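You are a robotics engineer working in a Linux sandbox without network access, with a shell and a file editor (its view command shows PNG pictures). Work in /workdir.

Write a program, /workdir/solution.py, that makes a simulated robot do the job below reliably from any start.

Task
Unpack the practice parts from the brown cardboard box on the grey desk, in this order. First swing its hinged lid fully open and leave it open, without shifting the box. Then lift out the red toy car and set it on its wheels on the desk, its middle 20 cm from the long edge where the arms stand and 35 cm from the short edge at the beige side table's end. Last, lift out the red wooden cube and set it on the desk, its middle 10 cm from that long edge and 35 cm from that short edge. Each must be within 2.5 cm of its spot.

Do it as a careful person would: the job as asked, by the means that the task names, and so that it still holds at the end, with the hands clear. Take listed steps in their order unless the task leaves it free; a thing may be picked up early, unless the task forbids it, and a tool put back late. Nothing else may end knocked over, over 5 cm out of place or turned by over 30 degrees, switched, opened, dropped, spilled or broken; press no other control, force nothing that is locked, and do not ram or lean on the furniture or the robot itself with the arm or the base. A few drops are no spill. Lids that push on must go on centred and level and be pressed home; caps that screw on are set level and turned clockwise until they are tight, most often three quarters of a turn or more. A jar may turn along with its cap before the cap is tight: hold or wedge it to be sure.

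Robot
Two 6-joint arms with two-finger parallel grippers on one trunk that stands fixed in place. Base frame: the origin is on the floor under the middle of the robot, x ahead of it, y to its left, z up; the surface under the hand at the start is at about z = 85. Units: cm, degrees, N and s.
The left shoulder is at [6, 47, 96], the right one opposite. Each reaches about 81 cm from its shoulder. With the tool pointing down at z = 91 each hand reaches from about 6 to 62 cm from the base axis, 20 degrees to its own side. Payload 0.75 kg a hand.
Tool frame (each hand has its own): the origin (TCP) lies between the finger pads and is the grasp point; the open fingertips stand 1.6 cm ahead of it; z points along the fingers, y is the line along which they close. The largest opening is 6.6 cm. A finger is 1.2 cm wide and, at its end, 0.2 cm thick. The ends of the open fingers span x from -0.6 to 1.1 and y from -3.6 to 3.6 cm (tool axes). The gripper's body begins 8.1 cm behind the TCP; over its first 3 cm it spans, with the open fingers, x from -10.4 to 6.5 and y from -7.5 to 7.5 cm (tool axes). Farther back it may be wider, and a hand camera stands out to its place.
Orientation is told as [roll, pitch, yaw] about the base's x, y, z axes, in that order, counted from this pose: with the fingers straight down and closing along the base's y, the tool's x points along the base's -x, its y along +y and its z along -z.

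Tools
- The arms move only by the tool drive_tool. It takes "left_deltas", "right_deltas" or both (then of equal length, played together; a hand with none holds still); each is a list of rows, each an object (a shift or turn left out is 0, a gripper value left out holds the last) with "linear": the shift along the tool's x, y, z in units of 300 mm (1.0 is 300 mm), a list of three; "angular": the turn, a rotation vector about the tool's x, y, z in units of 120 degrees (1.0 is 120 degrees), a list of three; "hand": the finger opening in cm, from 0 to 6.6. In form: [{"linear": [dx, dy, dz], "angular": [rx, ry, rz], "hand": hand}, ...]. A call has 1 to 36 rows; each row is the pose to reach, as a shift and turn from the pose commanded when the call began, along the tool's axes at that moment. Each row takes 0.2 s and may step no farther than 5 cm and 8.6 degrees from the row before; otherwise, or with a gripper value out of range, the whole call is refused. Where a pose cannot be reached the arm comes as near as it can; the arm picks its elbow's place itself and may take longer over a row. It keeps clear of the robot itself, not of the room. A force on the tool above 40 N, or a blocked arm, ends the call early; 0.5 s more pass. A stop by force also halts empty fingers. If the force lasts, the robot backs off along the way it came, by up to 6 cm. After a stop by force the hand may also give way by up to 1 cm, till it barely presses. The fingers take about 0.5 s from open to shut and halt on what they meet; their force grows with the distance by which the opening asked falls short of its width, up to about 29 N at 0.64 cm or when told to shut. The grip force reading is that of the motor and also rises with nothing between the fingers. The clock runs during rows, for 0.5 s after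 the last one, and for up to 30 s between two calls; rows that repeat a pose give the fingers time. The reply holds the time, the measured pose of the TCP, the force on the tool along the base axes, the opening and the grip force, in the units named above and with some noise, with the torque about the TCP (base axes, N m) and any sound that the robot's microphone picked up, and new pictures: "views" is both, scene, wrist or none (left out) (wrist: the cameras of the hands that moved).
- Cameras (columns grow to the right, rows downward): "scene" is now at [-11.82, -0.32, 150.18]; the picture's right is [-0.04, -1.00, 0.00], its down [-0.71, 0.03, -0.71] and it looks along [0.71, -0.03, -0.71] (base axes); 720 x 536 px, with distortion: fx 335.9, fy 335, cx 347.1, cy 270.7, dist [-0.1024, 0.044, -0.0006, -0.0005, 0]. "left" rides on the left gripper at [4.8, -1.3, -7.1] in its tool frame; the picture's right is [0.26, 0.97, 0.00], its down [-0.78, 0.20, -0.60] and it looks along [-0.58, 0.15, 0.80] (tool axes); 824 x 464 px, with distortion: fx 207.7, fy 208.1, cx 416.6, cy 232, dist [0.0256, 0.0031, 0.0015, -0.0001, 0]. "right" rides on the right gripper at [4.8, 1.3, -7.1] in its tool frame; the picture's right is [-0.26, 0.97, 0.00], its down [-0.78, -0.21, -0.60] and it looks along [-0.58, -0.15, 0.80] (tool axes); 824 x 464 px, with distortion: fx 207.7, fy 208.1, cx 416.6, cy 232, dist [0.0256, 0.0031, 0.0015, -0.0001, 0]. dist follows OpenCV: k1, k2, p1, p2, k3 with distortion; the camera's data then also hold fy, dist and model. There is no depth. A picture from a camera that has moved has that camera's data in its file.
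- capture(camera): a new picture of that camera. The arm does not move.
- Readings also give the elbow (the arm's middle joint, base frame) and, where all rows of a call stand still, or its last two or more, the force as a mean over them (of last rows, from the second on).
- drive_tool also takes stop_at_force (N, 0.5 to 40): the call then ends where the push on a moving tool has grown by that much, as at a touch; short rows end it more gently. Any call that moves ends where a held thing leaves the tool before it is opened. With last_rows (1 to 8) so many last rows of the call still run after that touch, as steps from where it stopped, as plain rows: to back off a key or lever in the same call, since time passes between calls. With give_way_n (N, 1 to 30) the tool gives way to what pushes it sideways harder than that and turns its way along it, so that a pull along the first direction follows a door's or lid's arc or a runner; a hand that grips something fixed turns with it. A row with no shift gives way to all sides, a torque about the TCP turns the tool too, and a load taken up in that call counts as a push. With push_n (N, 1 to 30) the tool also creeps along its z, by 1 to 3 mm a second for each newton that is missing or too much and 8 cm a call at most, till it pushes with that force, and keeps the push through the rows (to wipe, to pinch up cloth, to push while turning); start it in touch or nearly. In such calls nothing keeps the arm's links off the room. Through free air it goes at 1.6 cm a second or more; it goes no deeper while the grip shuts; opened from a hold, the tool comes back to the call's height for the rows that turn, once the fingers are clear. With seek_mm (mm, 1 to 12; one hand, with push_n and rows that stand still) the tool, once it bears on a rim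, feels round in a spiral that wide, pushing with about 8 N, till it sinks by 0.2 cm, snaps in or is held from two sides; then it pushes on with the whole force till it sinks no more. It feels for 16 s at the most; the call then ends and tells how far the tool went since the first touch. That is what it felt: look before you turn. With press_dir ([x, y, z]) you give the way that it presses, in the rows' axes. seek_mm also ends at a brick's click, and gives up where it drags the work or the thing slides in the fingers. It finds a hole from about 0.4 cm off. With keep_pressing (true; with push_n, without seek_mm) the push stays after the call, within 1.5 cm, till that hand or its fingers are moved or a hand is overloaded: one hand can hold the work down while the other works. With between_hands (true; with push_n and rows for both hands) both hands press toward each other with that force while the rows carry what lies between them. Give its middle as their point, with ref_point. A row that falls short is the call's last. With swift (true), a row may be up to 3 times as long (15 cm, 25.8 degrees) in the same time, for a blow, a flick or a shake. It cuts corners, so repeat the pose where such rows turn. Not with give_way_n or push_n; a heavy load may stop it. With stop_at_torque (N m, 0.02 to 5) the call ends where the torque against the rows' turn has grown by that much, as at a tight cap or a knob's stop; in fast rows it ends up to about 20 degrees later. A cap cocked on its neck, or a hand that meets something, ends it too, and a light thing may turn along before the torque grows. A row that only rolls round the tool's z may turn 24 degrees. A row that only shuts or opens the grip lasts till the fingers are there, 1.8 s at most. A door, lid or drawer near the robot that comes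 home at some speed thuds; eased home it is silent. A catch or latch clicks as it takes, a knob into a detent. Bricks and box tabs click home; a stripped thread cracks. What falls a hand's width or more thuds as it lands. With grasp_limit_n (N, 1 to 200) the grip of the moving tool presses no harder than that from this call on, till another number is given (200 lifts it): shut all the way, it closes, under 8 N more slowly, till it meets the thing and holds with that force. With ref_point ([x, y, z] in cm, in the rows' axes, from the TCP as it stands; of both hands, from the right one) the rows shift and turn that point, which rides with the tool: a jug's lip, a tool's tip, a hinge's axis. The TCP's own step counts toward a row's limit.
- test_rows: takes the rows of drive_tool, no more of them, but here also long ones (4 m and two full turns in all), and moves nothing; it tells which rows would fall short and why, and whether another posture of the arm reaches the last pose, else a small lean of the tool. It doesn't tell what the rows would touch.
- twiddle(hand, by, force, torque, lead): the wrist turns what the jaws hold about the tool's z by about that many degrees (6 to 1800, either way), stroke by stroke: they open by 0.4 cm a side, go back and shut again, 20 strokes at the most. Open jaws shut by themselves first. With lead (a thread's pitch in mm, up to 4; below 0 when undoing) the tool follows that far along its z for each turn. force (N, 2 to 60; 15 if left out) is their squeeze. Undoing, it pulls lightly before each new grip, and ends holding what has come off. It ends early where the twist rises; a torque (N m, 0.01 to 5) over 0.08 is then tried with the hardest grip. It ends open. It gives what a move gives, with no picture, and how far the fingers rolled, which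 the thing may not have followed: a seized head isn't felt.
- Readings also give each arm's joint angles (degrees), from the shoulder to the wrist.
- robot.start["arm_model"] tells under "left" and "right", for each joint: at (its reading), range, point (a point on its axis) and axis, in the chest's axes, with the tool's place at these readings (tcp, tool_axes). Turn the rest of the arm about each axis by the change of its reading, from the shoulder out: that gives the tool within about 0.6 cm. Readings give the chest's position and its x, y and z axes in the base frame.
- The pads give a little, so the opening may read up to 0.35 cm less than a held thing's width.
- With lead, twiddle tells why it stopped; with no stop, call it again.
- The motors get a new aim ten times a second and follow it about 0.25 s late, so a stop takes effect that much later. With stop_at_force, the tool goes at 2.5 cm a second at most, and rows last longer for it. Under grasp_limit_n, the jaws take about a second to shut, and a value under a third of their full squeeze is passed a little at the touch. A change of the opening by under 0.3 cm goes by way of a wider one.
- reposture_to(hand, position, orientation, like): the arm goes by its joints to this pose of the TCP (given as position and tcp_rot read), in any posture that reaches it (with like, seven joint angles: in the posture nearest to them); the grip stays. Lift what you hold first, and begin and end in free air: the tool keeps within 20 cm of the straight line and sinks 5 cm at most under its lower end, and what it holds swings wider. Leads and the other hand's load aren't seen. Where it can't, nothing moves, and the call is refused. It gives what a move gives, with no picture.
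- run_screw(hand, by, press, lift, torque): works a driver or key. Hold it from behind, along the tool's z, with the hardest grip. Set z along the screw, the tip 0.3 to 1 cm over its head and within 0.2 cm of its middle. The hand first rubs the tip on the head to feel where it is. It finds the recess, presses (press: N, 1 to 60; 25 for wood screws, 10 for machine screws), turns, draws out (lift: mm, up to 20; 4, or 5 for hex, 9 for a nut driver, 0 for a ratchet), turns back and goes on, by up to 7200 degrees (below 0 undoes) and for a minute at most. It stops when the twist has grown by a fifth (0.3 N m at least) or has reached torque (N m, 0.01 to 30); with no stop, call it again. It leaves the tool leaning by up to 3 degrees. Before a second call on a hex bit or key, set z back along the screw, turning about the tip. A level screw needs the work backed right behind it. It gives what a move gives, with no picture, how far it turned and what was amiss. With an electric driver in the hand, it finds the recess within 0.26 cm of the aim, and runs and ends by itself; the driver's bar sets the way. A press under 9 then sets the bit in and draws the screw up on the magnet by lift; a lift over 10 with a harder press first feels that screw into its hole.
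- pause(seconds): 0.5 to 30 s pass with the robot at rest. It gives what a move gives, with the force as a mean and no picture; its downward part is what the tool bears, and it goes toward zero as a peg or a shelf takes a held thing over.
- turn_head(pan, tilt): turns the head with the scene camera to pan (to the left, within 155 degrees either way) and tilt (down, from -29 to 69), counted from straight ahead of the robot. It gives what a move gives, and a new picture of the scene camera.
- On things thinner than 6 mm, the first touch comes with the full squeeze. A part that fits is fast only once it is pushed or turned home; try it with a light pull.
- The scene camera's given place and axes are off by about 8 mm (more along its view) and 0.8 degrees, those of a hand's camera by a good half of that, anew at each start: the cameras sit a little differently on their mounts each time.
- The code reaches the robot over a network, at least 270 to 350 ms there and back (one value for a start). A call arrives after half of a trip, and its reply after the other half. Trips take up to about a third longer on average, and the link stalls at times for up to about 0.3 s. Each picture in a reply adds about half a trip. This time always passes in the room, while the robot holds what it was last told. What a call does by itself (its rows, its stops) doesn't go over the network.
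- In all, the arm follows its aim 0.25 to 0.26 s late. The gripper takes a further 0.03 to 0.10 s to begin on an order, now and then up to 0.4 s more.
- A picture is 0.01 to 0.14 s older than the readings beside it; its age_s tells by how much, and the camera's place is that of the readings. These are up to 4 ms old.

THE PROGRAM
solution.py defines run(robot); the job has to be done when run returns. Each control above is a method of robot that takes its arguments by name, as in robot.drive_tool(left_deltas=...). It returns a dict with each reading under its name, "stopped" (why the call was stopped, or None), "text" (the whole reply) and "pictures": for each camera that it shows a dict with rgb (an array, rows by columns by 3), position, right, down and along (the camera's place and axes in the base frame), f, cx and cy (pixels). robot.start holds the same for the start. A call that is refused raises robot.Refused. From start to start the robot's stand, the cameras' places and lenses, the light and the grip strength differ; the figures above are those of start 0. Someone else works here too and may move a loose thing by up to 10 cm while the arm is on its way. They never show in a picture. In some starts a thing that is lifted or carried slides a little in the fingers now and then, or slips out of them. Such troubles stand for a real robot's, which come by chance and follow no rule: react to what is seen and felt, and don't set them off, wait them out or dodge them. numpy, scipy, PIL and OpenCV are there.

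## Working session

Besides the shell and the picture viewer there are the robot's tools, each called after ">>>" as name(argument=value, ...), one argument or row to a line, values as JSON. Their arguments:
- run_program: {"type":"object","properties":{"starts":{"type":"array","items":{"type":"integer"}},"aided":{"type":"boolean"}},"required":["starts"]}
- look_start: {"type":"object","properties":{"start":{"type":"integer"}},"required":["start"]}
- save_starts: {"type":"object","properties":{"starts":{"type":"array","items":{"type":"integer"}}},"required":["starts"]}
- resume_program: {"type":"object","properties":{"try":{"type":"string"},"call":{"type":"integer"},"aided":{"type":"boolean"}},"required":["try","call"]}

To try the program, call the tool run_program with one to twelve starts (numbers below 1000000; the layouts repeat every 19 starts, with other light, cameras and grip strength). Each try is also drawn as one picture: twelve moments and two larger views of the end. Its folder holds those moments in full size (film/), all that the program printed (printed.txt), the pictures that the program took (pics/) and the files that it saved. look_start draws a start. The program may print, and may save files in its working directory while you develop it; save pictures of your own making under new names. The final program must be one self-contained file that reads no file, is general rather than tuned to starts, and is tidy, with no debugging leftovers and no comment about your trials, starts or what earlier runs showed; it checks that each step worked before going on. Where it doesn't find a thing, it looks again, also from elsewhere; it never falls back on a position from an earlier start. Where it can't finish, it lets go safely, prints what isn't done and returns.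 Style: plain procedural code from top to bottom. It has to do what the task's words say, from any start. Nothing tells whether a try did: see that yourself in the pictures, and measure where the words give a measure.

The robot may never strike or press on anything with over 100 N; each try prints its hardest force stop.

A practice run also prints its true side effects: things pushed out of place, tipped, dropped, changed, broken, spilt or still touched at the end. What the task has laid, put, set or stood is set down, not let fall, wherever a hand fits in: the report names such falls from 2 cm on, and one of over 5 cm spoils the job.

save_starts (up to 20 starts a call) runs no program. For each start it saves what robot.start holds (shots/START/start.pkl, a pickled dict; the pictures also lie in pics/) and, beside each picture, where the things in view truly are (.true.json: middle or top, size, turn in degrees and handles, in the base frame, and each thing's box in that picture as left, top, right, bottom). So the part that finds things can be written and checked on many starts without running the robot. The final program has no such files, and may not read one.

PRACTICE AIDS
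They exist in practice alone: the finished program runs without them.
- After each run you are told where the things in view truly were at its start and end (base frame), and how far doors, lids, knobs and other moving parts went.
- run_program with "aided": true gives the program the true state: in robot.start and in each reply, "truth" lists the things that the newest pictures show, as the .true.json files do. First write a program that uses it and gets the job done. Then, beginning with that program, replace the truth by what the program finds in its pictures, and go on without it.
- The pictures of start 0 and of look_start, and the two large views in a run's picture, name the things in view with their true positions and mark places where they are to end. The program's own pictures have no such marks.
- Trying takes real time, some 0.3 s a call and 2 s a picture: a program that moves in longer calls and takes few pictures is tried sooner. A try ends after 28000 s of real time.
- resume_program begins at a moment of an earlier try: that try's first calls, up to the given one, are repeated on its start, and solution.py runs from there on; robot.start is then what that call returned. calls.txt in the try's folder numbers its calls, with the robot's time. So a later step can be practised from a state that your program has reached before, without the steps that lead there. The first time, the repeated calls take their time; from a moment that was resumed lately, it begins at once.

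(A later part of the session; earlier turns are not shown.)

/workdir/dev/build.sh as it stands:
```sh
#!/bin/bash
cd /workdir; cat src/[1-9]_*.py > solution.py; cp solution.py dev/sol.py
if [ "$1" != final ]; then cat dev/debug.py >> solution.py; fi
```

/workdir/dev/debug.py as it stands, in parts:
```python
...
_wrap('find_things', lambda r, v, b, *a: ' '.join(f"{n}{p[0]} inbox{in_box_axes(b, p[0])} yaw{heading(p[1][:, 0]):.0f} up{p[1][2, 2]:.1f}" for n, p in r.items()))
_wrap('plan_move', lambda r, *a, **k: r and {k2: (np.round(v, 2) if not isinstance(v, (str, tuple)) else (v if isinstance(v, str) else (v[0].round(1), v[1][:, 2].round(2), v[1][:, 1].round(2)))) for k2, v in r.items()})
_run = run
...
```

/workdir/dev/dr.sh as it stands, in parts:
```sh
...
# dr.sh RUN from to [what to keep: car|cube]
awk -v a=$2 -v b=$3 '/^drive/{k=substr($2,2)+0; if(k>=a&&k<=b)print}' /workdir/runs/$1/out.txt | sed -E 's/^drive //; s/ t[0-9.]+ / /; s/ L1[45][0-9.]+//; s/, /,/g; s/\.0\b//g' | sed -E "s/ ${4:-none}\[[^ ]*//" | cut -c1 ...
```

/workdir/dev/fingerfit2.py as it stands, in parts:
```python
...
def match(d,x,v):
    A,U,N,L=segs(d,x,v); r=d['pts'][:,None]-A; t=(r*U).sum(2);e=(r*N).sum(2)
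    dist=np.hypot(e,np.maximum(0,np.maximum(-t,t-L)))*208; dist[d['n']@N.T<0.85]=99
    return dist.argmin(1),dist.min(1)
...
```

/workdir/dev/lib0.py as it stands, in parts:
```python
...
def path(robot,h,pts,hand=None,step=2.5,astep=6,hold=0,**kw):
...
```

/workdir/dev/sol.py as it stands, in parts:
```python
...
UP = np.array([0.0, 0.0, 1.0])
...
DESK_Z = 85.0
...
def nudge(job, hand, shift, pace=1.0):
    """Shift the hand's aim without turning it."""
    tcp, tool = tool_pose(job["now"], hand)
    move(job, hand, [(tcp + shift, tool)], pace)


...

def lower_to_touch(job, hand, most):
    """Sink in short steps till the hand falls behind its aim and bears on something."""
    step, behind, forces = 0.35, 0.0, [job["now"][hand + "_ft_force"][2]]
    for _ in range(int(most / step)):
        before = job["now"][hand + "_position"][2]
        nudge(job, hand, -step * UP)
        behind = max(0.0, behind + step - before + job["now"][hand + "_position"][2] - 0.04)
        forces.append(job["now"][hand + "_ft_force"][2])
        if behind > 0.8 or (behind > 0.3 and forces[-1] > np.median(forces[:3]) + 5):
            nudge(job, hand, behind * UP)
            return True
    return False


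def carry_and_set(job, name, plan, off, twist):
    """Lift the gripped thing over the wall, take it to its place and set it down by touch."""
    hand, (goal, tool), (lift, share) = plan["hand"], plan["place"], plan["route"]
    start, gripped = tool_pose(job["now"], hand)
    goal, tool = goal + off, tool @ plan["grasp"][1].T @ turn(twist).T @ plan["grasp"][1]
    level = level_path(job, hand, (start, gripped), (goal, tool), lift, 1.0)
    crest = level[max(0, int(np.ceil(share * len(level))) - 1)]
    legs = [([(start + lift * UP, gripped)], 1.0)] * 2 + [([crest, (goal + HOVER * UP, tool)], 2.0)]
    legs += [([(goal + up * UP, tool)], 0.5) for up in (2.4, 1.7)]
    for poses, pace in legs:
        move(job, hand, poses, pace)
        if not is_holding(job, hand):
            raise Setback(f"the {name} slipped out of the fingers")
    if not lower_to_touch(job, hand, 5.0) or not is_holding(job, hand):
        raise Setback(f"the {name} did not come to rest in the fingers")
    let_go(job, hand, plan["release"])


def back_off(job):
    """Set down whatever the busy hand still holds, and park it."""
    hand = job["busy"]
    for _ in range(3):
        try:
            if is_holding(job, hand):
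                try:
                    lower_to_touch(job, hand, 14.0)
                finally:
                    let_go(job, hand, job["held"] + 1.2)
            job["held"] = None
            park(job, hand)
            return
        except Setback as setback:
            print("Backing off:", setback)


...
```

```bash
cd /workdir && sed -i "s/if not isinstance(v, (str, tuple)) else/if k2 == 'route' or not isinstance(v, (str, tuple)) else/" dev/debug.py; for r in 029_start7 023_start0; do echo $r; cat runs/$r/printed.txt; grep -n " n1 .* w[23]\.[0-9]" runs/$r/out.txt | sed -E 's/^[0-9]+:drive //; s/ L1[45][0-9.]+//; s/, /,/g; s/ B\[.*//' | cut -c1-150 | awk -F'car' '{print}' | tail -22 | grep -E "(9[0-9]|89)\.[0-9]+\] \[" ; done
```

```text
029_start7
scenario 2 [('car', (0, -5), 70, 72, 7.6)]
Done: the lid is open, and the car and the cube are on their spots.
#117 t333.8 l n1 [31.68,-16.58,90.67] [1.0,-35.7,-60.7] F[1.9,-6.0,6.3] w3.89  car[41.3,-15.2,86.6]/88.0/0 cube[31.3,-16.6,89.6]/-150.0/3
#118 t334.8 l n1 [31.67,-16.57,90.31] [0.9,-35.7,-60.7] F[2.1,-5.0,7.3] w3.89  car[41.3,-15.2,86.6]/88.0/0 cube[31.3,-16.5,89.2]/-150.0/3
#119 t335.9 l n1 [31.66,-16.6,89.99] [0.9,-35.7,-60.8] F[1.3,-4.8,6.5] w3.89  car[41.3,-15.2,86.6]/88.0/0 cube[31.3,-16.6,88.9]/-150.0/3
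#120 t336.9 l n1 [31.64,-16.54,89.64] [0.9,-35.6,-60.7] F[1.8,-7.8,6.7] w3.89  car[41.3,-15.2,86.6]/88.0/0 cube[31.3,-16.5,88.5]/-150.0/3
#121 t338.0 l n1 [31.66,-16.56,89.25] [0.9,-35.6,-60.7] F[1.8,-6.3,6.0] w3.89  car[41.3,-15.2,86.6]/88.0/0 cube[31.3,-16.5,88.1]/-150.0/3
023_start0
scenario 5 [('cube', (-2.4, 12), 0, 0, 7.0)]
Once more: the box is not where it was
Done: the lid is open, and the car and the cube are on their spots.
#82 t252.7 l n1 [36.63,-10.68,90.96] [6.4,-31.9,-68.5] F[2.9,-6.1,7.1] w3.88  car[46.7,-10.4,86.6]/-91.0/0 cube[36.6,-11.6,89.3]/26.0/9
#83 t253.7 l n1 [36.69,-10.73,90.48] [6.4,-31.8,-68.5] F[1.5,-3.5,5.2] w3.88  car[46.7,-10.4,86.6]/-91.0/0 cube[36.7,-11.7,88.8]/26.0/9
#84 t254.8 l n1 [36.65,-10.68,90.1] [6.3,-31.9,-68.5] F[2.4,-5.8,6.3] w3.88  car[46.7,-10.4,86.6]/-91.0/0 cube[36.6,-11.6,88.4]/26.0/9
#85 t255.9 l n1 [36.68,-10.74,89.73] [6.3,-31.8,-68.5] F[1.7,-3.9,5.0] w3.88  car[46.7,-10.4,86.6]/-91.0/0 cube[36.7,-11.7,88.0]/26.0/9
#86 t256.9 l n1 [36.67,-10.7,89.44] [6.3,-31.9,-68.6] F[2.6,-6.7,6.9] w3.88  car[46.7,-10.4,86.6]/-91.0/0 cube[36.6,-11.7,87.8]/25.0/9
#87 t258.0 l n1 [36.68,-10.73,89.11] [6.3,-31.9,-68.6] F[2.6,-4.6,5.9] w3.88  car[46.7,-10.4,86.6]/-91.0/0 cube[36.6,-11.7,87.4]/25.0/9
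#88 t259.1 l n1 [36.71,-10.8,89.0] [6.3,-32.2,-68.6] F[2.6,-5.2,8.0] w3.88  car[46.7,-10.4,86.6]/-91.0/0 cube[36.7,-11.8,87.3]/25.0/9
#89 t260.2 l n1 [36.76,-10.87,89.0] [6.4,-32.5,-68.6] F[1.5,-4.0,9.1] w3.88  car[46.7,-10.4,86.6]/-91.0/0 cube[36.7,-11.9,87.3]/25.0/9
#104 t301.9 r n1 [36.7,-11.02,90.79] [0.2,-0.3,24.0] F[13.7,15.7,-1.7] w3.88  car[46.7,-10.4,86.6]/-91.0/0 cube[36.2,-10.4,90.7]/26.0/3
#105 t302.9 r n1 [36.49,-11.11,90.19] [0.2,-0.5,24.0] F[13.0,14.1,-0.1] w3.88  car[46.7,-10.4,86.6]/-91.0/0 cube[36.0,-10.4,90.1]/26.0/3
#107 t305.8 r n1 [36.46,-11.06,89.51] [0.2,-1.3,24.3] F[3.1,4.5,4.1] w3.88  car[46.7,-10.4,86.6]/-91.0/0 cube[36.0,-10.4,89.4]/26.0/4
#108 t306.8 r n1 [36.53,-11.0,89.44] [0.4,-1.6,24.3] F[2.6,4.7,5.9] w3.88  car[46.7,-10.4,86.6]/-91.0/0 cube[36.0,-10.3,89.3]/26.0/4
#109 t307.9 r n1 [36.49,-10.99,89.23] [0.5,-1.8,24.3] F[2.8,2.9,5.6] w3.88  car[46.7,-10.4,86.6]/-91.0/0 cube[36.0,-10.3,89.1]/26.0/4
```

```bash
cd /workdir && python3 - <<'P'
p='src/7_carry.py'; s=open(p).read()
a=s.index('def lower_to_touch'); b=s.index('def carry_and_set')
s=s[:a]+'''def lower_to_touch(job, hand, expected):
    """Sink in short steps till the hand falls behind its aim and bears on something.

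    The joints' friction may hold the hand back too, so above the expected height it takes more.
    """
    step, behind, height = 0.35, 0.0, job["now"][hand + "_position"][2]
    for _ in range(int((height - expected + 7) / step)):
        nudge(job, hand, -step * UP)
        sunk = height - job["now"][hand + "_position"][2]
        height, force = height - sunk, job["now"][hand + "_ft_force"][2]
        behind = 0.0 if sunk > 0.7 * step else behind + step - sunk
        if behind > (0.85 if height < expected + 0.8 else 4.0) or (behind > 0.4 and force > 12):
            nudge(job, hand, min(behind, 1.0) * UP)
            return True
    return False


'''+s[b:]
s=s.replace("for up in (2.4, 1.7)]","for up in (2.0, 1.5)]")
s=s.replace("lower_to_touch(job, hand, 5.0)","lower_to_touch(job, hand, goal[2])")
s=s.replace("lower_to_touch(job, hand, 14.0)","lower_to_touch(job, hand, DESK_Z + 2)")
open(p,'w').write(s)
P
bash dev/build.sh; python3 -c "import solution"; awk 'length>100' dev/sol.py; grep -n "lower_to_touch" dev/sol.py
cat > dev/land.py <<'P'
"""each set-down: the true gap and force just before the fingers open"""
import re,sys,numpy as np,os
for d in sys.argv[1:]:
    L=[l.strip() for l in open(f'{d}/out.txt') if l.startswith('drive')]
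    o=[]; cur=[]
    for l in L:
        m=re.match(r'drive #(\d+) t(\S+) (\w) n(\d+) (\[.*?\]) (\[.*?\]) F(\[.*?\]) w(\S+)',l)
        w=float(m.group(8)); F=eval(m.group(7))
        name='car' if 2.4<w<3.0 else 'cube' if 3.6<w<3.97 else None
        t=re.search(rf'{name}(\[.*?\])/(\S+)/(\S+)',l) if name else None
        if name and t: cur.append((name,int(m.group(4)),eval(t.group(1))[2]-(86.6 if name=='car' else 87.0),F[2],np.linalg.norm(F)))
        elif cur:
            if len(cur)>3: o.append(f"{cur[0][0]} h{[round(c[2],1) for c in cur[1:6]]} steps{len(cur)-6} gap{cur[-1][2]:.1f} Fz{max(c[3] for c in cur[5:] or cur):.0f} F{max(c[4] for c in cur):.0f}".replace(', ',','))
            cur=[]
    print(os.path.basename(d)[4:],' | '.join(o))
P
```

```text
1252:def lower_to_touch(job, hand, expected):
1282:    if not lower_to_touch(job, hand, goal[2]) or not is_holding(job, hand):
1294:                    lower_to_touch(job, hand, DESK_Z + 2)
```

>>> run_program(
  starts=[9,0,6,7,8,23],
  aided=true,
)

```text
start 9: the program ran to its end; ended at 189 s after 75 calls; force stops 0; side effects: none; picture: runs/042_start9/film.png
truly, at the start (base frame, cm): mailer box lid middle [39.4, 15.0, 89.3], turned to -0.0 degrees (shut 0.0, open 150.0); grey desk front strip top [38.5, 25.0, 85.0], turned -90.0 degrees; cardboard mailer box middle [40.5, 15.0, 87.2], turned -90.0 degrees; pendant reset key middle [65.2, 6.6, 89.7], slid to -0.0 (shut 0.0, open 0.2)
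truly, at the end (base frame, cm): mailer box lid middle [51.5, 14.9, 93.1], turned to 150.0 degrees (shut 0.0, open 150.0); toy car middle [46.4, -10.2, 86.6], turned -89.0 degrees; grey desk front strip top [38.5, 25.0, 85.0], turned -90.0 degrees; wooden cube middle [35.8, -9.9, 87.0], turned -148.0 degrees; cardboard mailer box middle [41.1, 14.8, 87.2], turned -89.0 degrees; toy car wheel middle [46.5, -12.9, 85.7], turned to 8.4 degrees (shut 0.0, open 360.0)
truly, parts that move: mailer box lid turns from 0 (shut) to 150 (open) degrees: -0 at the start, -0 to 150 on the way, 150 at the end; pendant reset key slides from 0 (shut) to 2 (open) mm: -0 at the start, -0 to -0 on the way, -0 at the end; toy car wheel turns from 0 (shut) to 360 (open) degrees: 0.5 at the start, -3.4 to 8.4 on the way, 8.4 at the end; pendant teach switch turns from 0 (shut) to 70 (open) degrees: 0 at the start, 0 to 0 on the way, 0 at the end; emergency stop button slides from 0 (shut) to 4 (open) mm: 0 at the start, 0 to 0 on the way, 0 at the end; laptop space bar slides from 0 (shut) to 2 (open) mm: -0 at the start, -0 to -0 on the way, -0 at the end; toy car wheel turns from 0 (shut) to 360 (open) degrees: -3.4 at the start, -3.4 to -3.4 on the way, -3.4 at the end; toy car wheel turns from 0 (shut) to 360 (open) degrees: -3.3 at the start, -3.3 to -3.3 on the way, -3.3 at the end
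Done: the lid is open, and the car and the cube are on their spots.

start 0: the program ran to its end; ended at 219 s after 80 calls; force stops 0; side effects: none; picture: runs/042_start0/film.png
truly, at the start (base frame, cm): mailer box lid middle [39.4, 15.0, 89.3], turned to -0.0 degrees (shut 0.0, open 150.0); grey desk front strip top [38.5, 25.0, 85.0], turned -90.0 degrees; cardboard mailer box middle [40.5, 15.0, 87.2], turned -90.0 degrees; pendant reset key middle [65.2, 6.6, 89.7], slid to -0.0 (shut 0.0, open 0.2)
truly, at the end (base frame, cm): mailer box lid middle [51.3, 15.2, 93.1], turned to 150.0 degrees (shut 0.0, open 150.0); toy car middle [46.7, -10.8, 86.6], turned -90.0 degrees; grey desk front strip top [38.5, 25.0, 85.0], turned -90.0 degrees; wooden cube middle [35.7, -10.9, 87.0], turned -148.0 degrees; cardboard mailer box middle [40.8, 15.2, 87.2], turned -90.0 degrees; toy car wheel middle [46.7, -13.5, 85.7], turned to 14.2 degrees (shut 0.0, open 360.0); toy car wheel middle [46.7, -8.2, 85.7], turned to -16.9 degrees (shut 0.0, open 360.0)
truly, parts that move: mailer box lid turns from 0 (shut) to 150 (open) degrees: -0 at the start, -0 to 150 on the way, 150 at the end; pendant reset key slides from 0 (shut) to 2 (open) mm: -0 at the start, -0 to -0 on the way, -0 at the end; toy car wheel turns from 0 (shut) to 360 (open) degrees: 0.9 at the start, 0.9 to 0.9 on the way, 0.9 at the end; toy car wheel turns from 0 (shut) to 360 (open) degrees: 1.1 at the start, 1.1 to 1.1 on the way, 1.1 at the end; toy car wheel turns from 0 (shut) to 360 (open) degrees: 3.2 at the start, 2.6 to 3.2 on the way, 2.6 at the end; pendant teach switch turns from 0 (shut) to 70 (open) degrees: 0 at the start, 0 to 0 on the way, 0 at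 the end; emergency stop button slides from 0 (shut) to 4 (open) mm: 0 at the start, 0 to 0 on the way, 0 at the end; laptop space bar slides from 0 (shut) to 2 (open) mm: -0 at the start, -0 to -0 on the way, -0 at the end
Once more: the box is not where it was
Done: the lid is open, and the car and the cube are on their spots.

start 6: the program ran to its end; ended at 184 s after 71 calls; force stops 0; side effects: none; picture: runs/042_start6/film.png
truly, at the start (base frame, cm): mailer box lid middle [39.4, 15.0, 89.3], turned to -0.0 degrees (shut 0.0, open 150.0); grey desk front strip top [38.5, 25.0, 85.0], turned -90.0 degrees; cardboard mailer box middle [40.5, 15.0, 87.2], turned -90.0 degrees; pendant reset key middle [65.2, 6.6, 89.7], slid to -0.0 (shut 0.0, open 0.2)
truly, at the end (base frame, cm): mailer box lid middle [51.7, 14.8, 93.1], turned to 150.0 degrees (shut 0.0, open 150.0); toy car middle [46.1, -9.5, 86.6], turned -90.0 degrees; grey desk front strip top [38.5, 25.0, 85.0], turned -90.0 degrees; wooden cube middle [35.6, -10.3, 87.0], turned -150.0 degrees; cardboard mailer box middle [41.2, 14.8, 87.2], turned -90.0 degrees; toy car wheel middle [46.1, -12.2, 85.7], turned to -15.8 degrees (shut 0.0, open 360.0); toy car wheel middle [46.1, -6.9, 85.7], turned to 1.8 degrees (shut 0.0, open 360.0)
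truly, parts that move: mailer box lid turns from 0 (shut) to 150 (open) degrees: -0 at the start, -0 to 150 on the way, 150 at the end; pendant reset key slides from 0 (shut) to 2 (open) mm: -0 at the start, -0 to -0 on the way, -0 at the end; toy car wheel turns from 0 (shut) to 360 (open) degrees: 2.4 at the start, -3.1 to 2.4 on the way, -3.1 at the end; pendant teach switch turns from 0 (shut) to 70 (open) degrees: 0 at the start, 0 to 0 on the way, 0 at the end; emergency stop button slides from 0 (shut) to 4 (open) mm: 0 at the start, 0 to 0 on the way, 0 at the end; laptop space bar slides from 0 (shut) to 2 (open) mm: -0 at the start, -0 to -0 on the way, -0 at the end; toy car wheel turns from 0 (shut) to 360 (open) degrees: -3.1 at the start, -3.1 to -3.1 on the way, -3.1 at the end; toy car wheel turns from 0 (shut) to 360 (open) degrees: -2.3 at the start, -2.3 to -2.3 on the way, -2.3 at the end
Done: the lid is open, and the car and the cube are on their spots.

start 7: the program ran to its end; ended at 227 s after 79 calls; force stops 0; side effects: none; picture: runs/042_start7/film.png
truly, at the start (base frame, cm): mailer box lid middle [34.4, 10.0, 89.3], turned to -0.0 degrees (shut 0.0, open 150.0); grey desk front strip top [33.5, 20.0, 85.0], turned -90.0 degrees; cardboard mailer box middle [35.5, 10.0, 87.2], turned -90.0 degrees; pendant reset key middle [60.2, 1.6, 89.7], slid to -0.0 (shut 0.0, open 0.2); teach pendant middle [64.9, 3.7, 88.1], turned -89.0 degrees
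truly, at the end (base frame, cm): mailer box lid middle [46.6, 10.0, 93.1], turned to 150.0 degrees (shut 0.0, open 150.0); toy car middle [41.2, -15.5, 86.6], turned -89.0 degrees; grey desk front strip top [33.5, 20.0, 85.0], turned -90.0 degrees; wooden cube middle [30.6, -16.1, 87.0], turned 16.0 degrees; toy car wheel middle [41.2, -18.1, 85.7], turned to -22.7 degrees (shut 0.0, open 360.0); toy car wheel middle [41.1, -12.8, 85.7], turned to 17.8 degrees (shut 0.0, open 360.0); cardboard mailer box middle [36.1, 9.8, 87.2], turned -89.0 degrees; board eraser middle [56.0, 61.5, 86.5], turned -6.0 degrees
truly, parts that move: mailer box lid turns from 0 (shut) to 150 (open) degrees: -0 at the start, -0 to 150 on the way, 150 at the end; pendant reset key slides from 0 (shut) to 2 (open) mm: -0 at the start, -0 to -0 on the way, -0 at the end; toy car wheel turns from 0 (shut) to 360 (open) degrees: 2.4 at the start, 1 to 2.4 on the way, 1 at the end; pendant teach switch turns from 0 (shut) to 70 (open) degrees: 0 at the start, 0 to 0 on the way, 0 at the end; emergency stop button slides from 0 (shut) to 4 (open) mm: 0 at the start, 0 to 0 on the way, 0 at the end; laptop space bar slides from 0 (shut) to 2 (open) mm: -0 at the start, -0 to -0 on the way, -0 at the end; toy car wheel turns from 0 (shut) to 360 (open) degrees: 1.2 at the start, 1.2 to 1.2 on the way, 1.2 at the end; toy car wheel turns from 0 (shut) to 360 (open) degrees: 1 at the start, 1 to 1 on the way, 1 at the end
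Once more: the cube has moved
Done: the lid is open, and the car and the cube are on their spots.

start 8: the program ran to its end; ended at 187 s after 72 calls; force stops 0; side effects: none; picture: runs/042_start8/film.png
truly, at the start (base frame, cm): mailer box lid middle [34.4, 15.0, 89.3], turned to -0.0 degrees (shut 0.0, open 150.0); grey desk front strip top [33.5, 25.0, 85.0], turned -90.0 degrees; cardboard mailer box middle [35.5, 15.0, 87.2], turned -90.0 degrees; pendant reset key middle [60.2, 6.6, 89.7], slid to -0.0 (shut 0.0, open 0.2); teach pendant middle [64.9, 8.7, 88.1], turned -89.0 degrees
truly, at the end (base frame, cm): mailer box lid middle [46.6, 14.9, 93.1], turned to 150.0 degrees (shut 0.0, open 150.0); toy car middle [41.0, -9.2, 86.6], turned -90.0 degrees; grey desk front strip top [33.5, 25.0, 85.0], turned -90.0 degrees; wooden cube middle [30.4, -10.6, 87.0], turned -149.0 degrees; cardboard mailer box middle [36.1, 14.8, 87.2], turned -90.0 degrees; toy car wheel middle [41.0, -11.9, 85.7], turned to -6.8 degrees (shut 0.0, open 360.0); toy car wheel middle [41.0, -6.6, 85.7], turned to 36.8 degrees (shut 0.0, open 360.0); board eraser middle [56.0, 66.5, 86.5], turned -6.0 degrees
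truly, parts that move: mailer box lid turns from 0 (shut) to 150 (open) degrees: -0 at the start, -0 to 150 on the way, 150 at the end; pendant reset key slides from 0 (shut) to 2 (open) mm: -0 at the start, -0 to -0 on the way, -0 at the end; toy car wheel turns from 0 (shut) to 360 (open) degrees: 3.2 at the start, 0.1 to 3.2 on the way, 0.1 at the end; pendant teach switch turns from 0 (shut) to 70 (open) degrees: 0 at the start, 0 to 0 on the way, 0 at the end; emergency stop button slides from 0 (shut) to 4 (open) mm: 0 at the start, 0 to 0 on the way, 0 at the end; laptop space bar slides from 0 (shut) to 2 (open) mm: -0 at the start, -0 to -0 on the way, -0 at the end; toy car wheel turns from 0 (shut) to 360 (open) degrees: 0.1 at the start, 0.1 to 0.1 on the way, 0.1 at the end; toy car wheel turns from 0 (shut) to 360 (open) degrees: 0.4 at the start, 0.4 to 0.4 on the way, 0.4 at the end
Done: the lid is open, and the car and the cube are on their spots.

start 23: the program ran to its end; ended at 172 s after 67 calls; force stops 0; side effects: none; picture: runs/042_start23/film.png
truly, at the start (base frame, cm): mailer box lid middle [34.4, 10.0, 89.3], turned to -0.0 degrees (shut 0.0, open 150.0); grey desk front strip top [33.5, 20.0, 85.0], turned -90.0 degrees; cardboard mailer box middle [35.5, 10.0, 87.2], turned -90.0 degrees; pendant reset key middle [60.2, 1.6, 89.7], slid to -0.0 (shut 0.0, open 0.2); teach pendant middle [64.9, 3.7, 88.1], turned -89.0 degrees
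truly, at the end (base frame, cm): mailer box lid middle [46.6, 9.9, 93.1], turned to 150.0 degrees (shut 0.0, open 150.0); toy car middle [41.3, -14.3, 86.6], turned -91.0 degrees; grey desk front strip top [33.5, 20.0, 85.0], turned -90.0 degrees; wooden cube middle [30.5, -14.5, 87.0], turned -150.0 degrees; toy car wheel middle [41.2, -17.0, 85.7], turned to -20.0 degrees (shut 0.0, open 360.0); cardboard mailer box middle [36.1, 9.9, 87.2], turned -90.0 degrees; board eraser middle [56.0, 61.5, 86.5], turned -6.0 degrees
truly, parts that move: mailer box lid turns from 0 (shut) to 150 (open) degrees: -0 at the start, -0 to 150 on the way, 150 at the end; pendant reset key slides from 0 (shut) to 2 (open) mm: -0 at the start, -0 to -0 on the way, -0 at the end; toy car wheel turns from 0 (shut) to 360 (open) degrees: 1.5 at the start, -20 to 1.5 on the way, -20 at the end; pendant teach switch turns from 0 (shut) to 70 (open) degrees: 0 at the start, 0 to 0 on the way, 0 at the end; emergency stop button slides from 0 (shut) to 4 (open) mm: 0 at the start, 0 to 0 on the way, 0 at the end; laptop space bar slides from 0 (shut) to 2 (open) mm: -0 at the start, -0 to -0 on the way, -0 at the end; toy car wheel turns from 0 (shut) to 360 (open) degrees: -2.4 at the start, -2.4 to -2.4 on the way, -2.4 at the end; toy car wheel turns from 0 (shut) to 360 (open) degrees: -2.5 at the start, -2.5 to -2.5 on the way, -2.5 at the end
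Done: the lid is open, and the car and the cube are on their spots.
```

```bash
cd /workdir && python3 dev/land.py runs/042*; cat dev/scenB.sh; ls dev
```

```text
start0 car h[3.4,7.0,3.4,2.5,1.7] steps9 gap0.0 Fz12 F21 | cube h[4.5,6.4,4.1,1.7,1.0] steps7 gap0.0 Fz13 F31
start23 car h[3.6,6.7,3.0,2.5,0.9] steps6 gap0.0 Fz13 F16 | cube h[4.5,6.4,5.1,2.1,1.6] steps8 gap0.0 Fz12 F29
start6 car h[3.9,7.4,3.9,3.1,1.6] steps8 gap0.0 Fz11 F34 | cube h[4.4,6.4,5.1,2.0,1.5] steps10 gap0.1 Fz16 F29
start7 car h[3.2,6.4,3.6,3.0,2.3] steps10 gap0.0 Fz13 F19 | cube h[5.4,6.9,6.0,2.5,1.5] steps10 gap0.1 Fz13 F32
start8 car h[2.8,6.5,4.2,3.3,2.4] steps12 gap0.0 Fz14 F19 | cube h[4.8,6.4,4.0,1.4,0.9] steps7 gap0.0 Fz12 F28
start9 car h[3.0,6.5,4.2,3.0,3.0] steps14 gap0.0 Fz13 F20 | cube h[4.5,6.7,5.1,2.6,1.7] steps8 gap0.2 Fz10 F27
#!/bin/bash
# scenB.sh 'list of scenarios' : one scenario per start, in the order of the layouts' light
cd /workdir; bash dev/build.sh
python3 - "$1" <<'P'
import sys
s=open('dev/scenB.py').read().replace('_SCEN_',sys.argv[1]).replace('_KEY_',"int(job['robot'].start['left_position'][0] * 100 + job['robot'].start['right_position'][1] * 100)")
open('solution.py','a').write(s)
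P
python3 -c "import solution"
1_head_v1.py
1_head_v2.py
5_lid_v1.py
5_lid_v2.py
boxshift.py
build.sh
carry.py
debug.py
dr.sh
ev.py
fingerfit.py
fingerfit2.py
ident.py
ident2.py
land.py
lg.sh
lib0.py
lidlog.py
ll.sh
mont.py
ortho.py
resume.sh
scen.sh
scenA.py
scenB.py
scenB.sh
scenD.py
scenD2.py
scenF.py
scenF2.py
scenL.py
shape.py
shifts.py
slips.py
sol.py
solution_v1.py
solution_v1_dbg.py
solution_v2.py
src_v1b
t_bleed.py
t_box.py
t_box2.py
t_box3.py
t_car.py
t_col.py
t_desk.py
t_find.py
t_find2.py
t_fits.py
t_lid.py
t_mount.py
t_open.py
t_pick.py
t_plan.py
t_plan2.py
t_plan3.py
t_plan4.py
t_sc.py
t_shape.py
t_shape2.py
t_shape3.py
t_sum.py
t_things.py
touch.py
truthpose.py
```

```bash
cd /workdir && cat dev/scenB.py; grep -h scenario runs/02[2-9]*/printed.txt | sort | uniq | cut -c1-120
```

```text
# ---- scenario: the things are left in awkward poses, then the real program goes on
_up, _mt = unpack, move_thing
_todo = []
def _drop(job, name, seen, where, yaw, roll, up):
    """Grip the thing, and let it go at `where` (box axes), with its length at `yaw`, rolled."""
    plan, things, box, twist = size_up(job, name, seen)
    off, twist = pick_up(job, name, plan, things, box, twist)
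    hand = plan['hand']; tcp, tool = tool_pose(job['now'], hand); mid, ax = things[name]
    rel = plan['grasp'][0] + off - mid
    opts = []
    for y in ([yaw, yaw + 180] if name == 'car' else [yaw + 90 * k for k in range(4)]) if yaw is not None else range(0, 360, 20):
        for sgn in (1, -1):
            R = turn(UP * (box[3] + y - heading(ax[:, 0]))) @ turn(ax[:, 0] * roll * sgn)
            at = box_point(box, [*where, up]) + R @ rel; t2 = R @ tool
            opts.append((strain(job, hand, at, t2) + strain(job, hand, at + 6 * UP, t2) + abs(roll_at(job, hand, at, t2)) / 100 - t2[0, 2] - 3 * t2[2, 0] * (roll > 20), at, t2))
    _, at, t2 = min(opts, key=lambda o: o[0])
    move(job, hand, [(tcp + 8 * UP, tool)], 1.0); opts.sort(key=lambda o: o[0] + (roll < 20) * np.linalg.norm(turn_vector(tool.T @ o[2])) / 10); _, at, t2 = opts[0]; move(job, hand, [(at + 8 * UP, t2), (at + 2 * UP, t2)], 2.0)
    if roll > 20 and up < 5: lower_to_touch(job, hand, 8)
    else: move(job, hand, [(at, t2)], 0.5)
    job['robot'].drive_tool(**{hand + '_deltas': [{'linear': [0, 0, 0], 'hand': 6.0 if roll > 20 else plan['width'] + 1.5}] * 3}); job['now'] = job['robot'].pause(seconds=0.5); job['held'] = None
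    _say('DROPPED')
def move_thing(job, name, seen):
    if _todo and _todo[0][0] == name:
        _drop(job, name, seen, *_todo[0][1:]); _todo.pop(0)
    else: _mt(job, name, seen)
_S = _SCEN_
def unpack(job):
    import zlib
    k = _KEY_
    _todo[:] = _S[k % len(_S)]; print('scenario', k % len(_S), _todo)
    _up(job)
scenario 0 [('car', (-2.0, -6), 90, 72, 7.6)]
scenario 0 [('car', (1, -27), None, 72, 3)]
scenario 1 [('car', (-2.9, -5), 90, 0, 6.2), ('cube', (-2.4, 12), 0, 0, 7.0)]
scenario 1 [('car', (1, -27), None, 72, 3), ('car', (1, -27), None, 50, 2)]
scenario 1 [('car', (2.3, -6), 90, 72, 7.6)]
scenario 2 [('car', (-2.6, -6), 90, 0, 2.4), ('cube', (-2.3, 7), 0, 0, 3.4)]
scenario 2 [('car', (0, -5), 70, 72, 7.6)]
scenario 2 [('car', (2.9, -5), 90, 0, 6.2), ('cube', (2.4, 12), 0, 0, 7.0)]
scenario 3 [('car', (-2.2, -6), 90, 0, 6.5)]
scenario 3 [('car', (-2.6, -2), 90, 0, 6.2), ('cube', (-2.2, 11.6), 0, 0, 7.0)]
scenario 3 [('car', (2.6, -6), 90, 0, 2.4), ('cube', (2.3, 7), 0, 0, 3.4)]
scenario 4 [('car', (0, -6), 25, 0, 2.6), ('cube', (-1.7, 3), 45, 0, 3.4)]
scenario 4 [('car', (1, -27), None, 72, 3)]
scenario 4 [('cube', (2.4, 9), 0, 0, 7.2)]
scenario 5 [('car', (0, -11.5), 90, 0, 5.5), ('cube', (-2.0, 11.8), 0, 0, 3.6)]
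scenario 5 [('cube', (-2.0, 11), 30, 0, 7.2)]
scenario 5 [('cube', (-2.4, 12), 0, 0, 7.0)]
```

```bash
cd /workdir && sed -i 's/lower_to_touch(job, hand, 8)/lower_to_touch(job, hand, DESK_Z + 2)/' dev/scenB.py && bash dev/scenB.sh "[[('car',(1,-27),None,72,3)],[('car',(0,-5),70,72,7.6)],[('car',(-2,-30),None,0,6),('cube',(-7.5,-20),20,0,6)],[('car',(1,-27),None,72,3)]]"
```

```text
(no output)
```

>>> run_program(
  starts=[1,2,3,12,13,14],
  aided=true,
)

```text
start 1: the program ran to its end; ended at 309 s after 114 calls; force stops 0; side effects: none; picture: runs/043_start1/film.png
truly, at the start (base frame, cm): mailer box lid middle [34.4, 10.0, 89.3], turned to -0.0 degrees (shut 0.0, open 150.0); grey desk front strip top [33.5, 20.0, 85.0], turned -90.0 degrees; cardboard mailer box middle [35.5, 10.0, 87.2], turned -90.0 degrees; pendant reset key middle [60.2, 1.6, 89.7], slid to -0.0 (shut 0.0, open 0.2); teach pendant middle [64.9, 3.7, 88.1], turned -89.0 degrees
truly, at the end (base frame, cm): mailer box lid middle [43.6, 8.7, 93.7], turned to 143.3 degrees (shut 0.0, open 150.0); toy car middle [40.9, -14.2, 86.6], turned -94.0 degrees; grey desk front strip top [33.5, 20.0, 85.0], turned -90.0 degrees; wooden cube middle [30.8, -14.6, 87.0], turned -154.0 degrees; toy car wheel middle [40.7, -16.8, 85.7], turned to -945.8 degrees (shut 0.0, open 360.0); toy car wheel middle [41.1, -11.5, 85.7], turned to -939.0 degrees (shut 0.0, open 360.0); cardboard mailer box middle [33.6, 10.0, 87.2], turned -97.0 degrees; board eraser middle [56.0, 61.5, 86.5], turned -6.0 degrees
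truly, parts that move: mailer box lid turns from 0 (shut) to 150 (open) degrees: -0 at the start, -0 to 150 on the way, 143.3 at the end; pendant reset key slides from 0 (shut) to 2 (open) mm: -0 at the start, -0 to -0 on the way, -0 at the end; toy car wheel turns from 0 (shut) to 360 (open) degrees: 1.9 at the start, -1 to 1.9 on the way, -1 at the end; pendant teach switch turns from 0 (shut) to 70 (open) degrees: 0 at the start, 0 to 0 on the way, 0 at the end; emergency stop button slides from 0 (shut) to 4 (open) mm: 0 at the start, 0 to 0 on the way, 0 at the end; laptop space bar slides from 0 (shut) to 2 (open) mm: -0 at the start, -0 to -0 on the way, -0 at the end; toy car wheel turns from 0 (shut) to 360 (open) degrees: -0.7 at the start, -0.7 to -0.7 on the way, -0.7 at the end; toy car wheel turns from 0 (shut) to 360 (open) degrees: -1 at the start, -1 to -1 on the way, -1 at the end
scenario 3 [('car', (1, -27), None, 72, 3)]
Once more: the car has moved
Done: the lid is open, and the car and the cube are on their spots.

start 2: the program ran to its end; ended at 132 s after 51 calls; force stops 0; side effects: mailer tipped; block red on the floor; mailer was pushed out of place; mailer was dropped, not set down; picture: runs/043_start2/film.png
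truly, at the start (base frame, cm): mailer box lid middle [34.4, 15.0, 89.3], turned to -0.0 degrees (shut 0.0, open 150.0); grey desk front strip top [33.5, 25.0, 85.0], turned -90.0 degrees; cardboard mailer box middle [35.5, 15.0, 87.2], turned -90.0 degrees; pendant reset key middle [60.2, 6.6, 89.7], slid to -0.0 (shut 0.0, open 0.2); teach pendant middle [64.9, 8.7, 88.1], turned -89.0 degrees
truly, at the end (base frame, cm): mailer box lid middle [8.4, -100.5, 1.6], turned to 144.7 degrees (shut 0.0, open 150.0); toy car middle [29.6, -82.8, 1.1], turned 8.0 degrees; grey desk front strip top [33.5, 25.0, 85.0], turned -90.0 degrees; wooden cube middle [72.8, -109.4, 2.0], turned 167.0 degrees; board eraser middle [56.0, 66.5, 86.5], turned -6.0 degrees
truly, parts that move: mailer box lid turns from 0 (shut) to 150 (open) degrees: -0 at the start, -0 to 150 on the way, 144.7 at the end; pendant reset key slides from 0 (shut) to 2 (open) mm: -0 at the start, -0 to -0 on the way, -0 at the end; toy car wheel turns from 0 (shut) to 360 (open) degrees: 1.6 at the start, -0.4 to 257.8 on the way, 257.8 at the end; pendant teach switch turns from 0 (shut) to 70 (open) degrees: 0 at the start, 0 to 0 on the way, 0 at the end; emergency stop button slides from 0 (shut) to 4 (open) mm: 0 at the start, 0 to 0 on the way, 0 at the end; laptop space bar slides from 0 (shut) to 2 (open) mm: -0 at the start, -0 to -0 on the way, -0 at the end; toy car wheel turns from 0 (shut) to 360 (open) degrees: -0.4 at the start, -0.4 to -0.4 on the way, -0.4 at the end; toy car wheel turns from 0 (shut) to 360 (open) degrees: -0.4 at the start, -0.4 to -0.4 on the way, -0.4 at the end
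scenario 1 [('car', (0, -5), 70, 72, 7.6)]
Once more: the box is not to be made out
Once more: the box is not to be made out
Once more: the box is not to be made out
Once more: the box is not to be made out
Once more: the box is not to be made out
Once more: the box is not to be made out
Once more: the box is not to be made out
Once more: the box is not to be made out
Once more: the box is not to be made out
Once more: the box is not to be made out
Once more: the box is not to be made out
Once more: the box is not to be made out
Once more: the box is not to be made out
Once more: the box is not to be made out
Not done: car, cube (too many attempts with the car failed).

start 3: the program ran to its end; ended at 428 s after 141 calls; force stops 0; side effects: none; picture: runs/043_start3/film.png
truly, at the start (base frame, cm): mailer box lid middle [39.4, 15.0, 89.3], turned to -0.0 degrees (shut 0.0, open 150.0); grey desk front strip top [38.5, 25.0, 85.0], turned -90.0 degrees; cardboard mailer box middle [40.5, 15.0, 87.2], turned -90.0 degrees; pendant reset key middle [65.2, 6.6, 89.7], slid to -0.0 (shut 0.0, open 0.2)
truly, at the end (base frame, cm): mailer box lid middle [46.4, 12.2, 93.1], turned to 150.0 degrees (shut 0.0, open 150.0); toy car middle [46.7, -9.6, 86.6], turned -86.0 degrees; grey desk front strip top [38.5, 25.0, 85.0], turned -90.0 degrees; wooden cube middle [36.1, -10.6, 87.0], turned -155.0 degrees; cardboard mailer box middle [36.0, 12.8, 87.2], turned -93.0 degrees; toy car wheel middle [46.9, -12.3, 85.7], turned to 1201.5 degrees (shut 0.0, open 360.0); toy car wheel middle [46.5, -7.0, 85.7], turned to 1123.3 degrees (shut 0.0, open 360.0)
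truly, parts that move: mailer box lid turns from 0 (shut) to 150 (open) degrees: -0 at the start, -0 to 150 on the way, 150 at the end; pendant reset key slides from 0 (shut) to 2 (open) mm: -0 at the start, -0 to -0 on the way, -0 at the end; toy car wheel turns from 0 (shut) to 360 (open) degrees: -0.4 at the start, -3.2 to -0.4 on the way, -3.2 at the end; pendant teach switch turns from 0 (shut) to 70 (open) degrees: 0 at the start, 0 to 0 on the way, 0 at the end; emergency stop button slides from 0 (shut) to 4 (open) mm: 0 at the start, 0 to 0 on the way, 0 at the end; laptop space bar slides from 0 (shut) to 2 (open) mm: -0 at the start, -0 to -0 on the way, -0 at the end; toy car wheel turns from 0 (shut) to 360 (open) degrees: -3.2 at the start, -3.2 to -3.2 on the way, -3.2 at the end; toy car wheel turns from 0 (shut) to 360 (open) degrees: -3 at the start, -3 to -3 on the way, -3 at the end
scenario 1 [('car', (0, -5), 70, 72, 7.6)]
Once more: the right arm was stopped: stopped in row 9 (right hand): the held thing left the tool; the commanded pose is now the measured one
Once more: the car is not where it was
Done: the lid is open, and the car and the cube are on their spots.

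start 12: the program ran to its end; ended at 248 s after 87 calls; force stops 0; side effects: none; picture: runs/043_start12/film.png
truly, at the start (base frame, cm): mailer box lid middle [34.4, 10.0, 89.3], turned to -0.0 degrees (shut 0.0, open 150.0); grey desk front strip top [33.5, 20.0, 85.0], turned -90.0 degrees; cardboard mailer box middle [35.5, 10.0, 87.2], turned -90.0 degrees; pendant reset key middle [60.2, 1.6, 89.7], slid to -0.0 (shut 0.0, open 0.2); teach pendant middle [64.9, 3.7, 88.1], turned -89.0 degrees
truly, at the end (base frame, cm): mailer box lid middle [46.2, 9.6, 93.2], turned to 149.0 degrees (shut 0.0, open 150.0); toy car middle [40.7, -14.2, 86.6], turned 83.0 degrees; grey desk front strip top [33.5, 20.0, 85.0], turned -90.0 degrees; wooden cube middle [29.9, -14.8, 87.0], turned 16.0 degrees; toy car wheel middle [40.3, -16.8, 85.7], turned to -23.5 degrees (shut 0.0, open 360.0); toy car wheel middle [41.0, -11.6, 85.7], turned to 2.0 degrees (shut 0.0, open 360.0); cardboard mailer box middle [35.8, 9.5, 87.2], turned -89.0 degrees; board eraser middle [56.0, 61.5, 86.5], turned -6.0 degrees
truly, parts that move: mailer box lid turns from 0 (shut) to 150 (open) degrees: -0 at the start, -0 to 150 on the way, 149 at the end; pendant reset key slides from 0 (shut) to 2 (open) mm: -0 at the start, -0 to -0 on the way, -0 at the end; toy car wheel turns from 0 (shut) to 360 (open) degrees: 1.5 at the start, -2.6 to 1.5 on the way, -2.6 at the end; pendant teach switch turns from 0 (shut) to 70 (open) degrees: 0 at the start, 0 to 0 on the way, 0 at the end; emergency stop button slides from 0 (shut) to 4 (open) mm: 0 at the start, 0 to 0 on the way, 0 at the end; laptop space bar slides from 0 (shut) to 2 (open) mm: -0 at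 the start, -0 to -0 on the way, -0 at the end; toy car wheel turns from 0 (shut) to 360 (open) degrees: -2 at the start, -2 to -2 on the way, -2 at the end; toy car wheel turns from 0 (shut) to 360 (open) degrees: -2.6 at the start, -2.6 to -2.6 on the way, -2.6 at the end
scenario 1 [('car', (0, -5), 70, 72, 7.6)]
Done: the lid is open, and the car and the cube are on their spots.

start 13: the program ran to its end; ended at 321 s after 101 calls; force stops 0; side effects: none; picture: runs/043_start13/film.png
truly, at the start (base frame, cm): mailer box lid middle [34.4, 15.0, 89.3], turned to -0.0 degrees (shut 0.0, open 150.0); grey desk front strip top [33.5, 25.0, 85.0], turned -90.0 degrees; cardboard mailer box middle [35.5, 15.0, 87.2], turned -90.0 degrees; pendant reset key middle [60.2, 6.6, 89.7], slid to -0.0 (shut 0.0, open 0.2); teach pendant middle [64.9, 8.7, 88.1], turned -89.0 degrees
truly, at the end (base frame, cm): mailer box lid middle [46.2, 14.8, 93.1], turned to 150.0 degrees (shut 0.0, open 150.0); toy car middle [40.8, -10.8, 86.6], turned -16.0 degrees; grey desk front strip top [33.5, 25.0, 85.0], turned -90.0 degrees; wooden cube middle [30.2, -10.2, 87.0], turned 42.0 degrees; cardboard mailer box middle [35.7, 14.9, 87.2], turned -91.0 degrees; toy car wheel middle [38.3, -10.1, 85.7], turned to 34.9 degrees (shut 0.0, open 360.0); toy car wheel middle [43.4, -11.5, 85.7], turned to 85.2 degrees (shut 0.0, open 360.0); board eraser middle [56.0, 66.5, 86.5], turned -6.0 degrees
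truly, parts that move: mailer box lid turns from 0 (shut) to 150 (open) degrees: -0 at the start, -0 to 150 on the way, 150 at the end; pendant reset key slides from 0 (shut) to 2 (open) mm: -0 at the start, -0 to -0 on the way, -0 at the end; toy car wheel turns from 0 (shut) to 360 (open) degrees: 1.3 at the start, -1.4 to 1.3 on the way, -1.2 at the end; pendant teach switch turns from 0 (shut) to 70 (open) degrees: 0 at the start, 0 to 0 on the way, 0 at the end; emergency stop button slides from 0 (shut) to 4 (open) mm: 0 at the start, 0 to 0 on the way, 0 at the end; laptop space bar slides from 0 (shut) to 2 (open) mm: -0 at the start, -0 to -0 on the way, -0 at the end; toy car wheel turns from 0 (shut) to 360 (open) degrees: -1.2 at the start, -1.2 to -1.2 on the way, -1.2 at the end; toy car wheel turns from 0 (shut) to 360 (open) degrees: -0.9 at the start, -0.9 to -0.9 on the way, -0.9 at the end
scenario 1 [('car', (0, -5), 70, 72, 7.6)]
Once more: the right arm was stopped: stopped in row 11 (right hand): the held thing left the tool; the commanded pose is now the measured one
Done: the lid is open, and the car and the cube are on their spots.

start 14: the program ran to its end; ended at 336 s after 118 calls; force stops 0; side effects: none; picture: runs/043_start14/film.png
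truly, at the start (base frame, cm): mailer box lid middle [34.4, 15.0, 89.3], turned to -0.0 degrees (shut 0.0, open 150.0); grey desk front strip top [33.5, 25.0, 85.0], turned -90.0 degrees; cardboard mailer box middle [35.5, 15.0, 87.2], turned -90.0 degrees; pendant reset key middle [60.2, 6.6, 89.7], slid to -0.0 (shut 0.0, open 0.2); teach pendant middle [64.9, 8.7, 88.1], turned -89.0 degrees
truly, at the end (base frame, cm): mailer box lid middle [46.7, 14.9, 93.1], turned to 150.0 degrees (shut 0.0, open 150.0); toy car middle [41.3, -9.5, 86.6], turned -84.0 degrees; grey desk front strip top [33.5, 25.0, 85.0], turned -90.0 degrees; wooden cube middle [31.0, -9.8, 87.0], turned 89.0 degrees; cardboard mailer box middle [36.2, 14.8, 87.2], turned -89.0 degrees; toy car wheel middle [41.5, -12.1, 85.7], turned to 73.1 degrees (shut 0.0, open 360.0); toy car wheel middle [41.0, -6.8, 85.7], turned to 2.0 degrees (shut 0.0, open 360.0); board eraser middle [56.0, 66.5, 86.5], turned -6.0 degrees
truly, parts that move: mailer box lid turns from 0 (shut) to 150 (open) degrees: -0 at the start, -0 to 150 on the way, 150 at the end; pendant reset key slides from 0 (shut) to 2 (open) mm: -0 at the start, -0 to -0 on the way, -0 at the end; toy car wheel turns from 0 (shut) to 360 (open) degrees: 2.1 at the start, -2.2 to 2.1 on the way, -2.2 at the end; pendant teach switch turns from 0 (shut) to 70 (open) degrees: 0 at the start, 0 to 0 on the way, 0 at the end; emergency stop button slides from 0 (shut) to 4 (open) mm: 0 at the start, 0 to 0 on the way, 0 at the end; laptop space bar slides from 0 (shut) to 2 (open) mm: -0 at the start, -0 to -0 on the way, -0 at the end; toy car wheel turns from 0 (shut) to 360 (open) degrees: -2.2 at the start, -2.2 to -2.2 on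 the way, -2.2 at the end; toy car wheel turns from 0 (shut) to 360 (open) degrees: -2 at the start, -2 to -2 on the way, -2 at the end
scenario 2 [('car', (-2, -30), None, 0, 6), ('cube', (-7.5, -20), 20, 0, 6)]
Done: the lid is open, and the car and the cube are on their spots.
```

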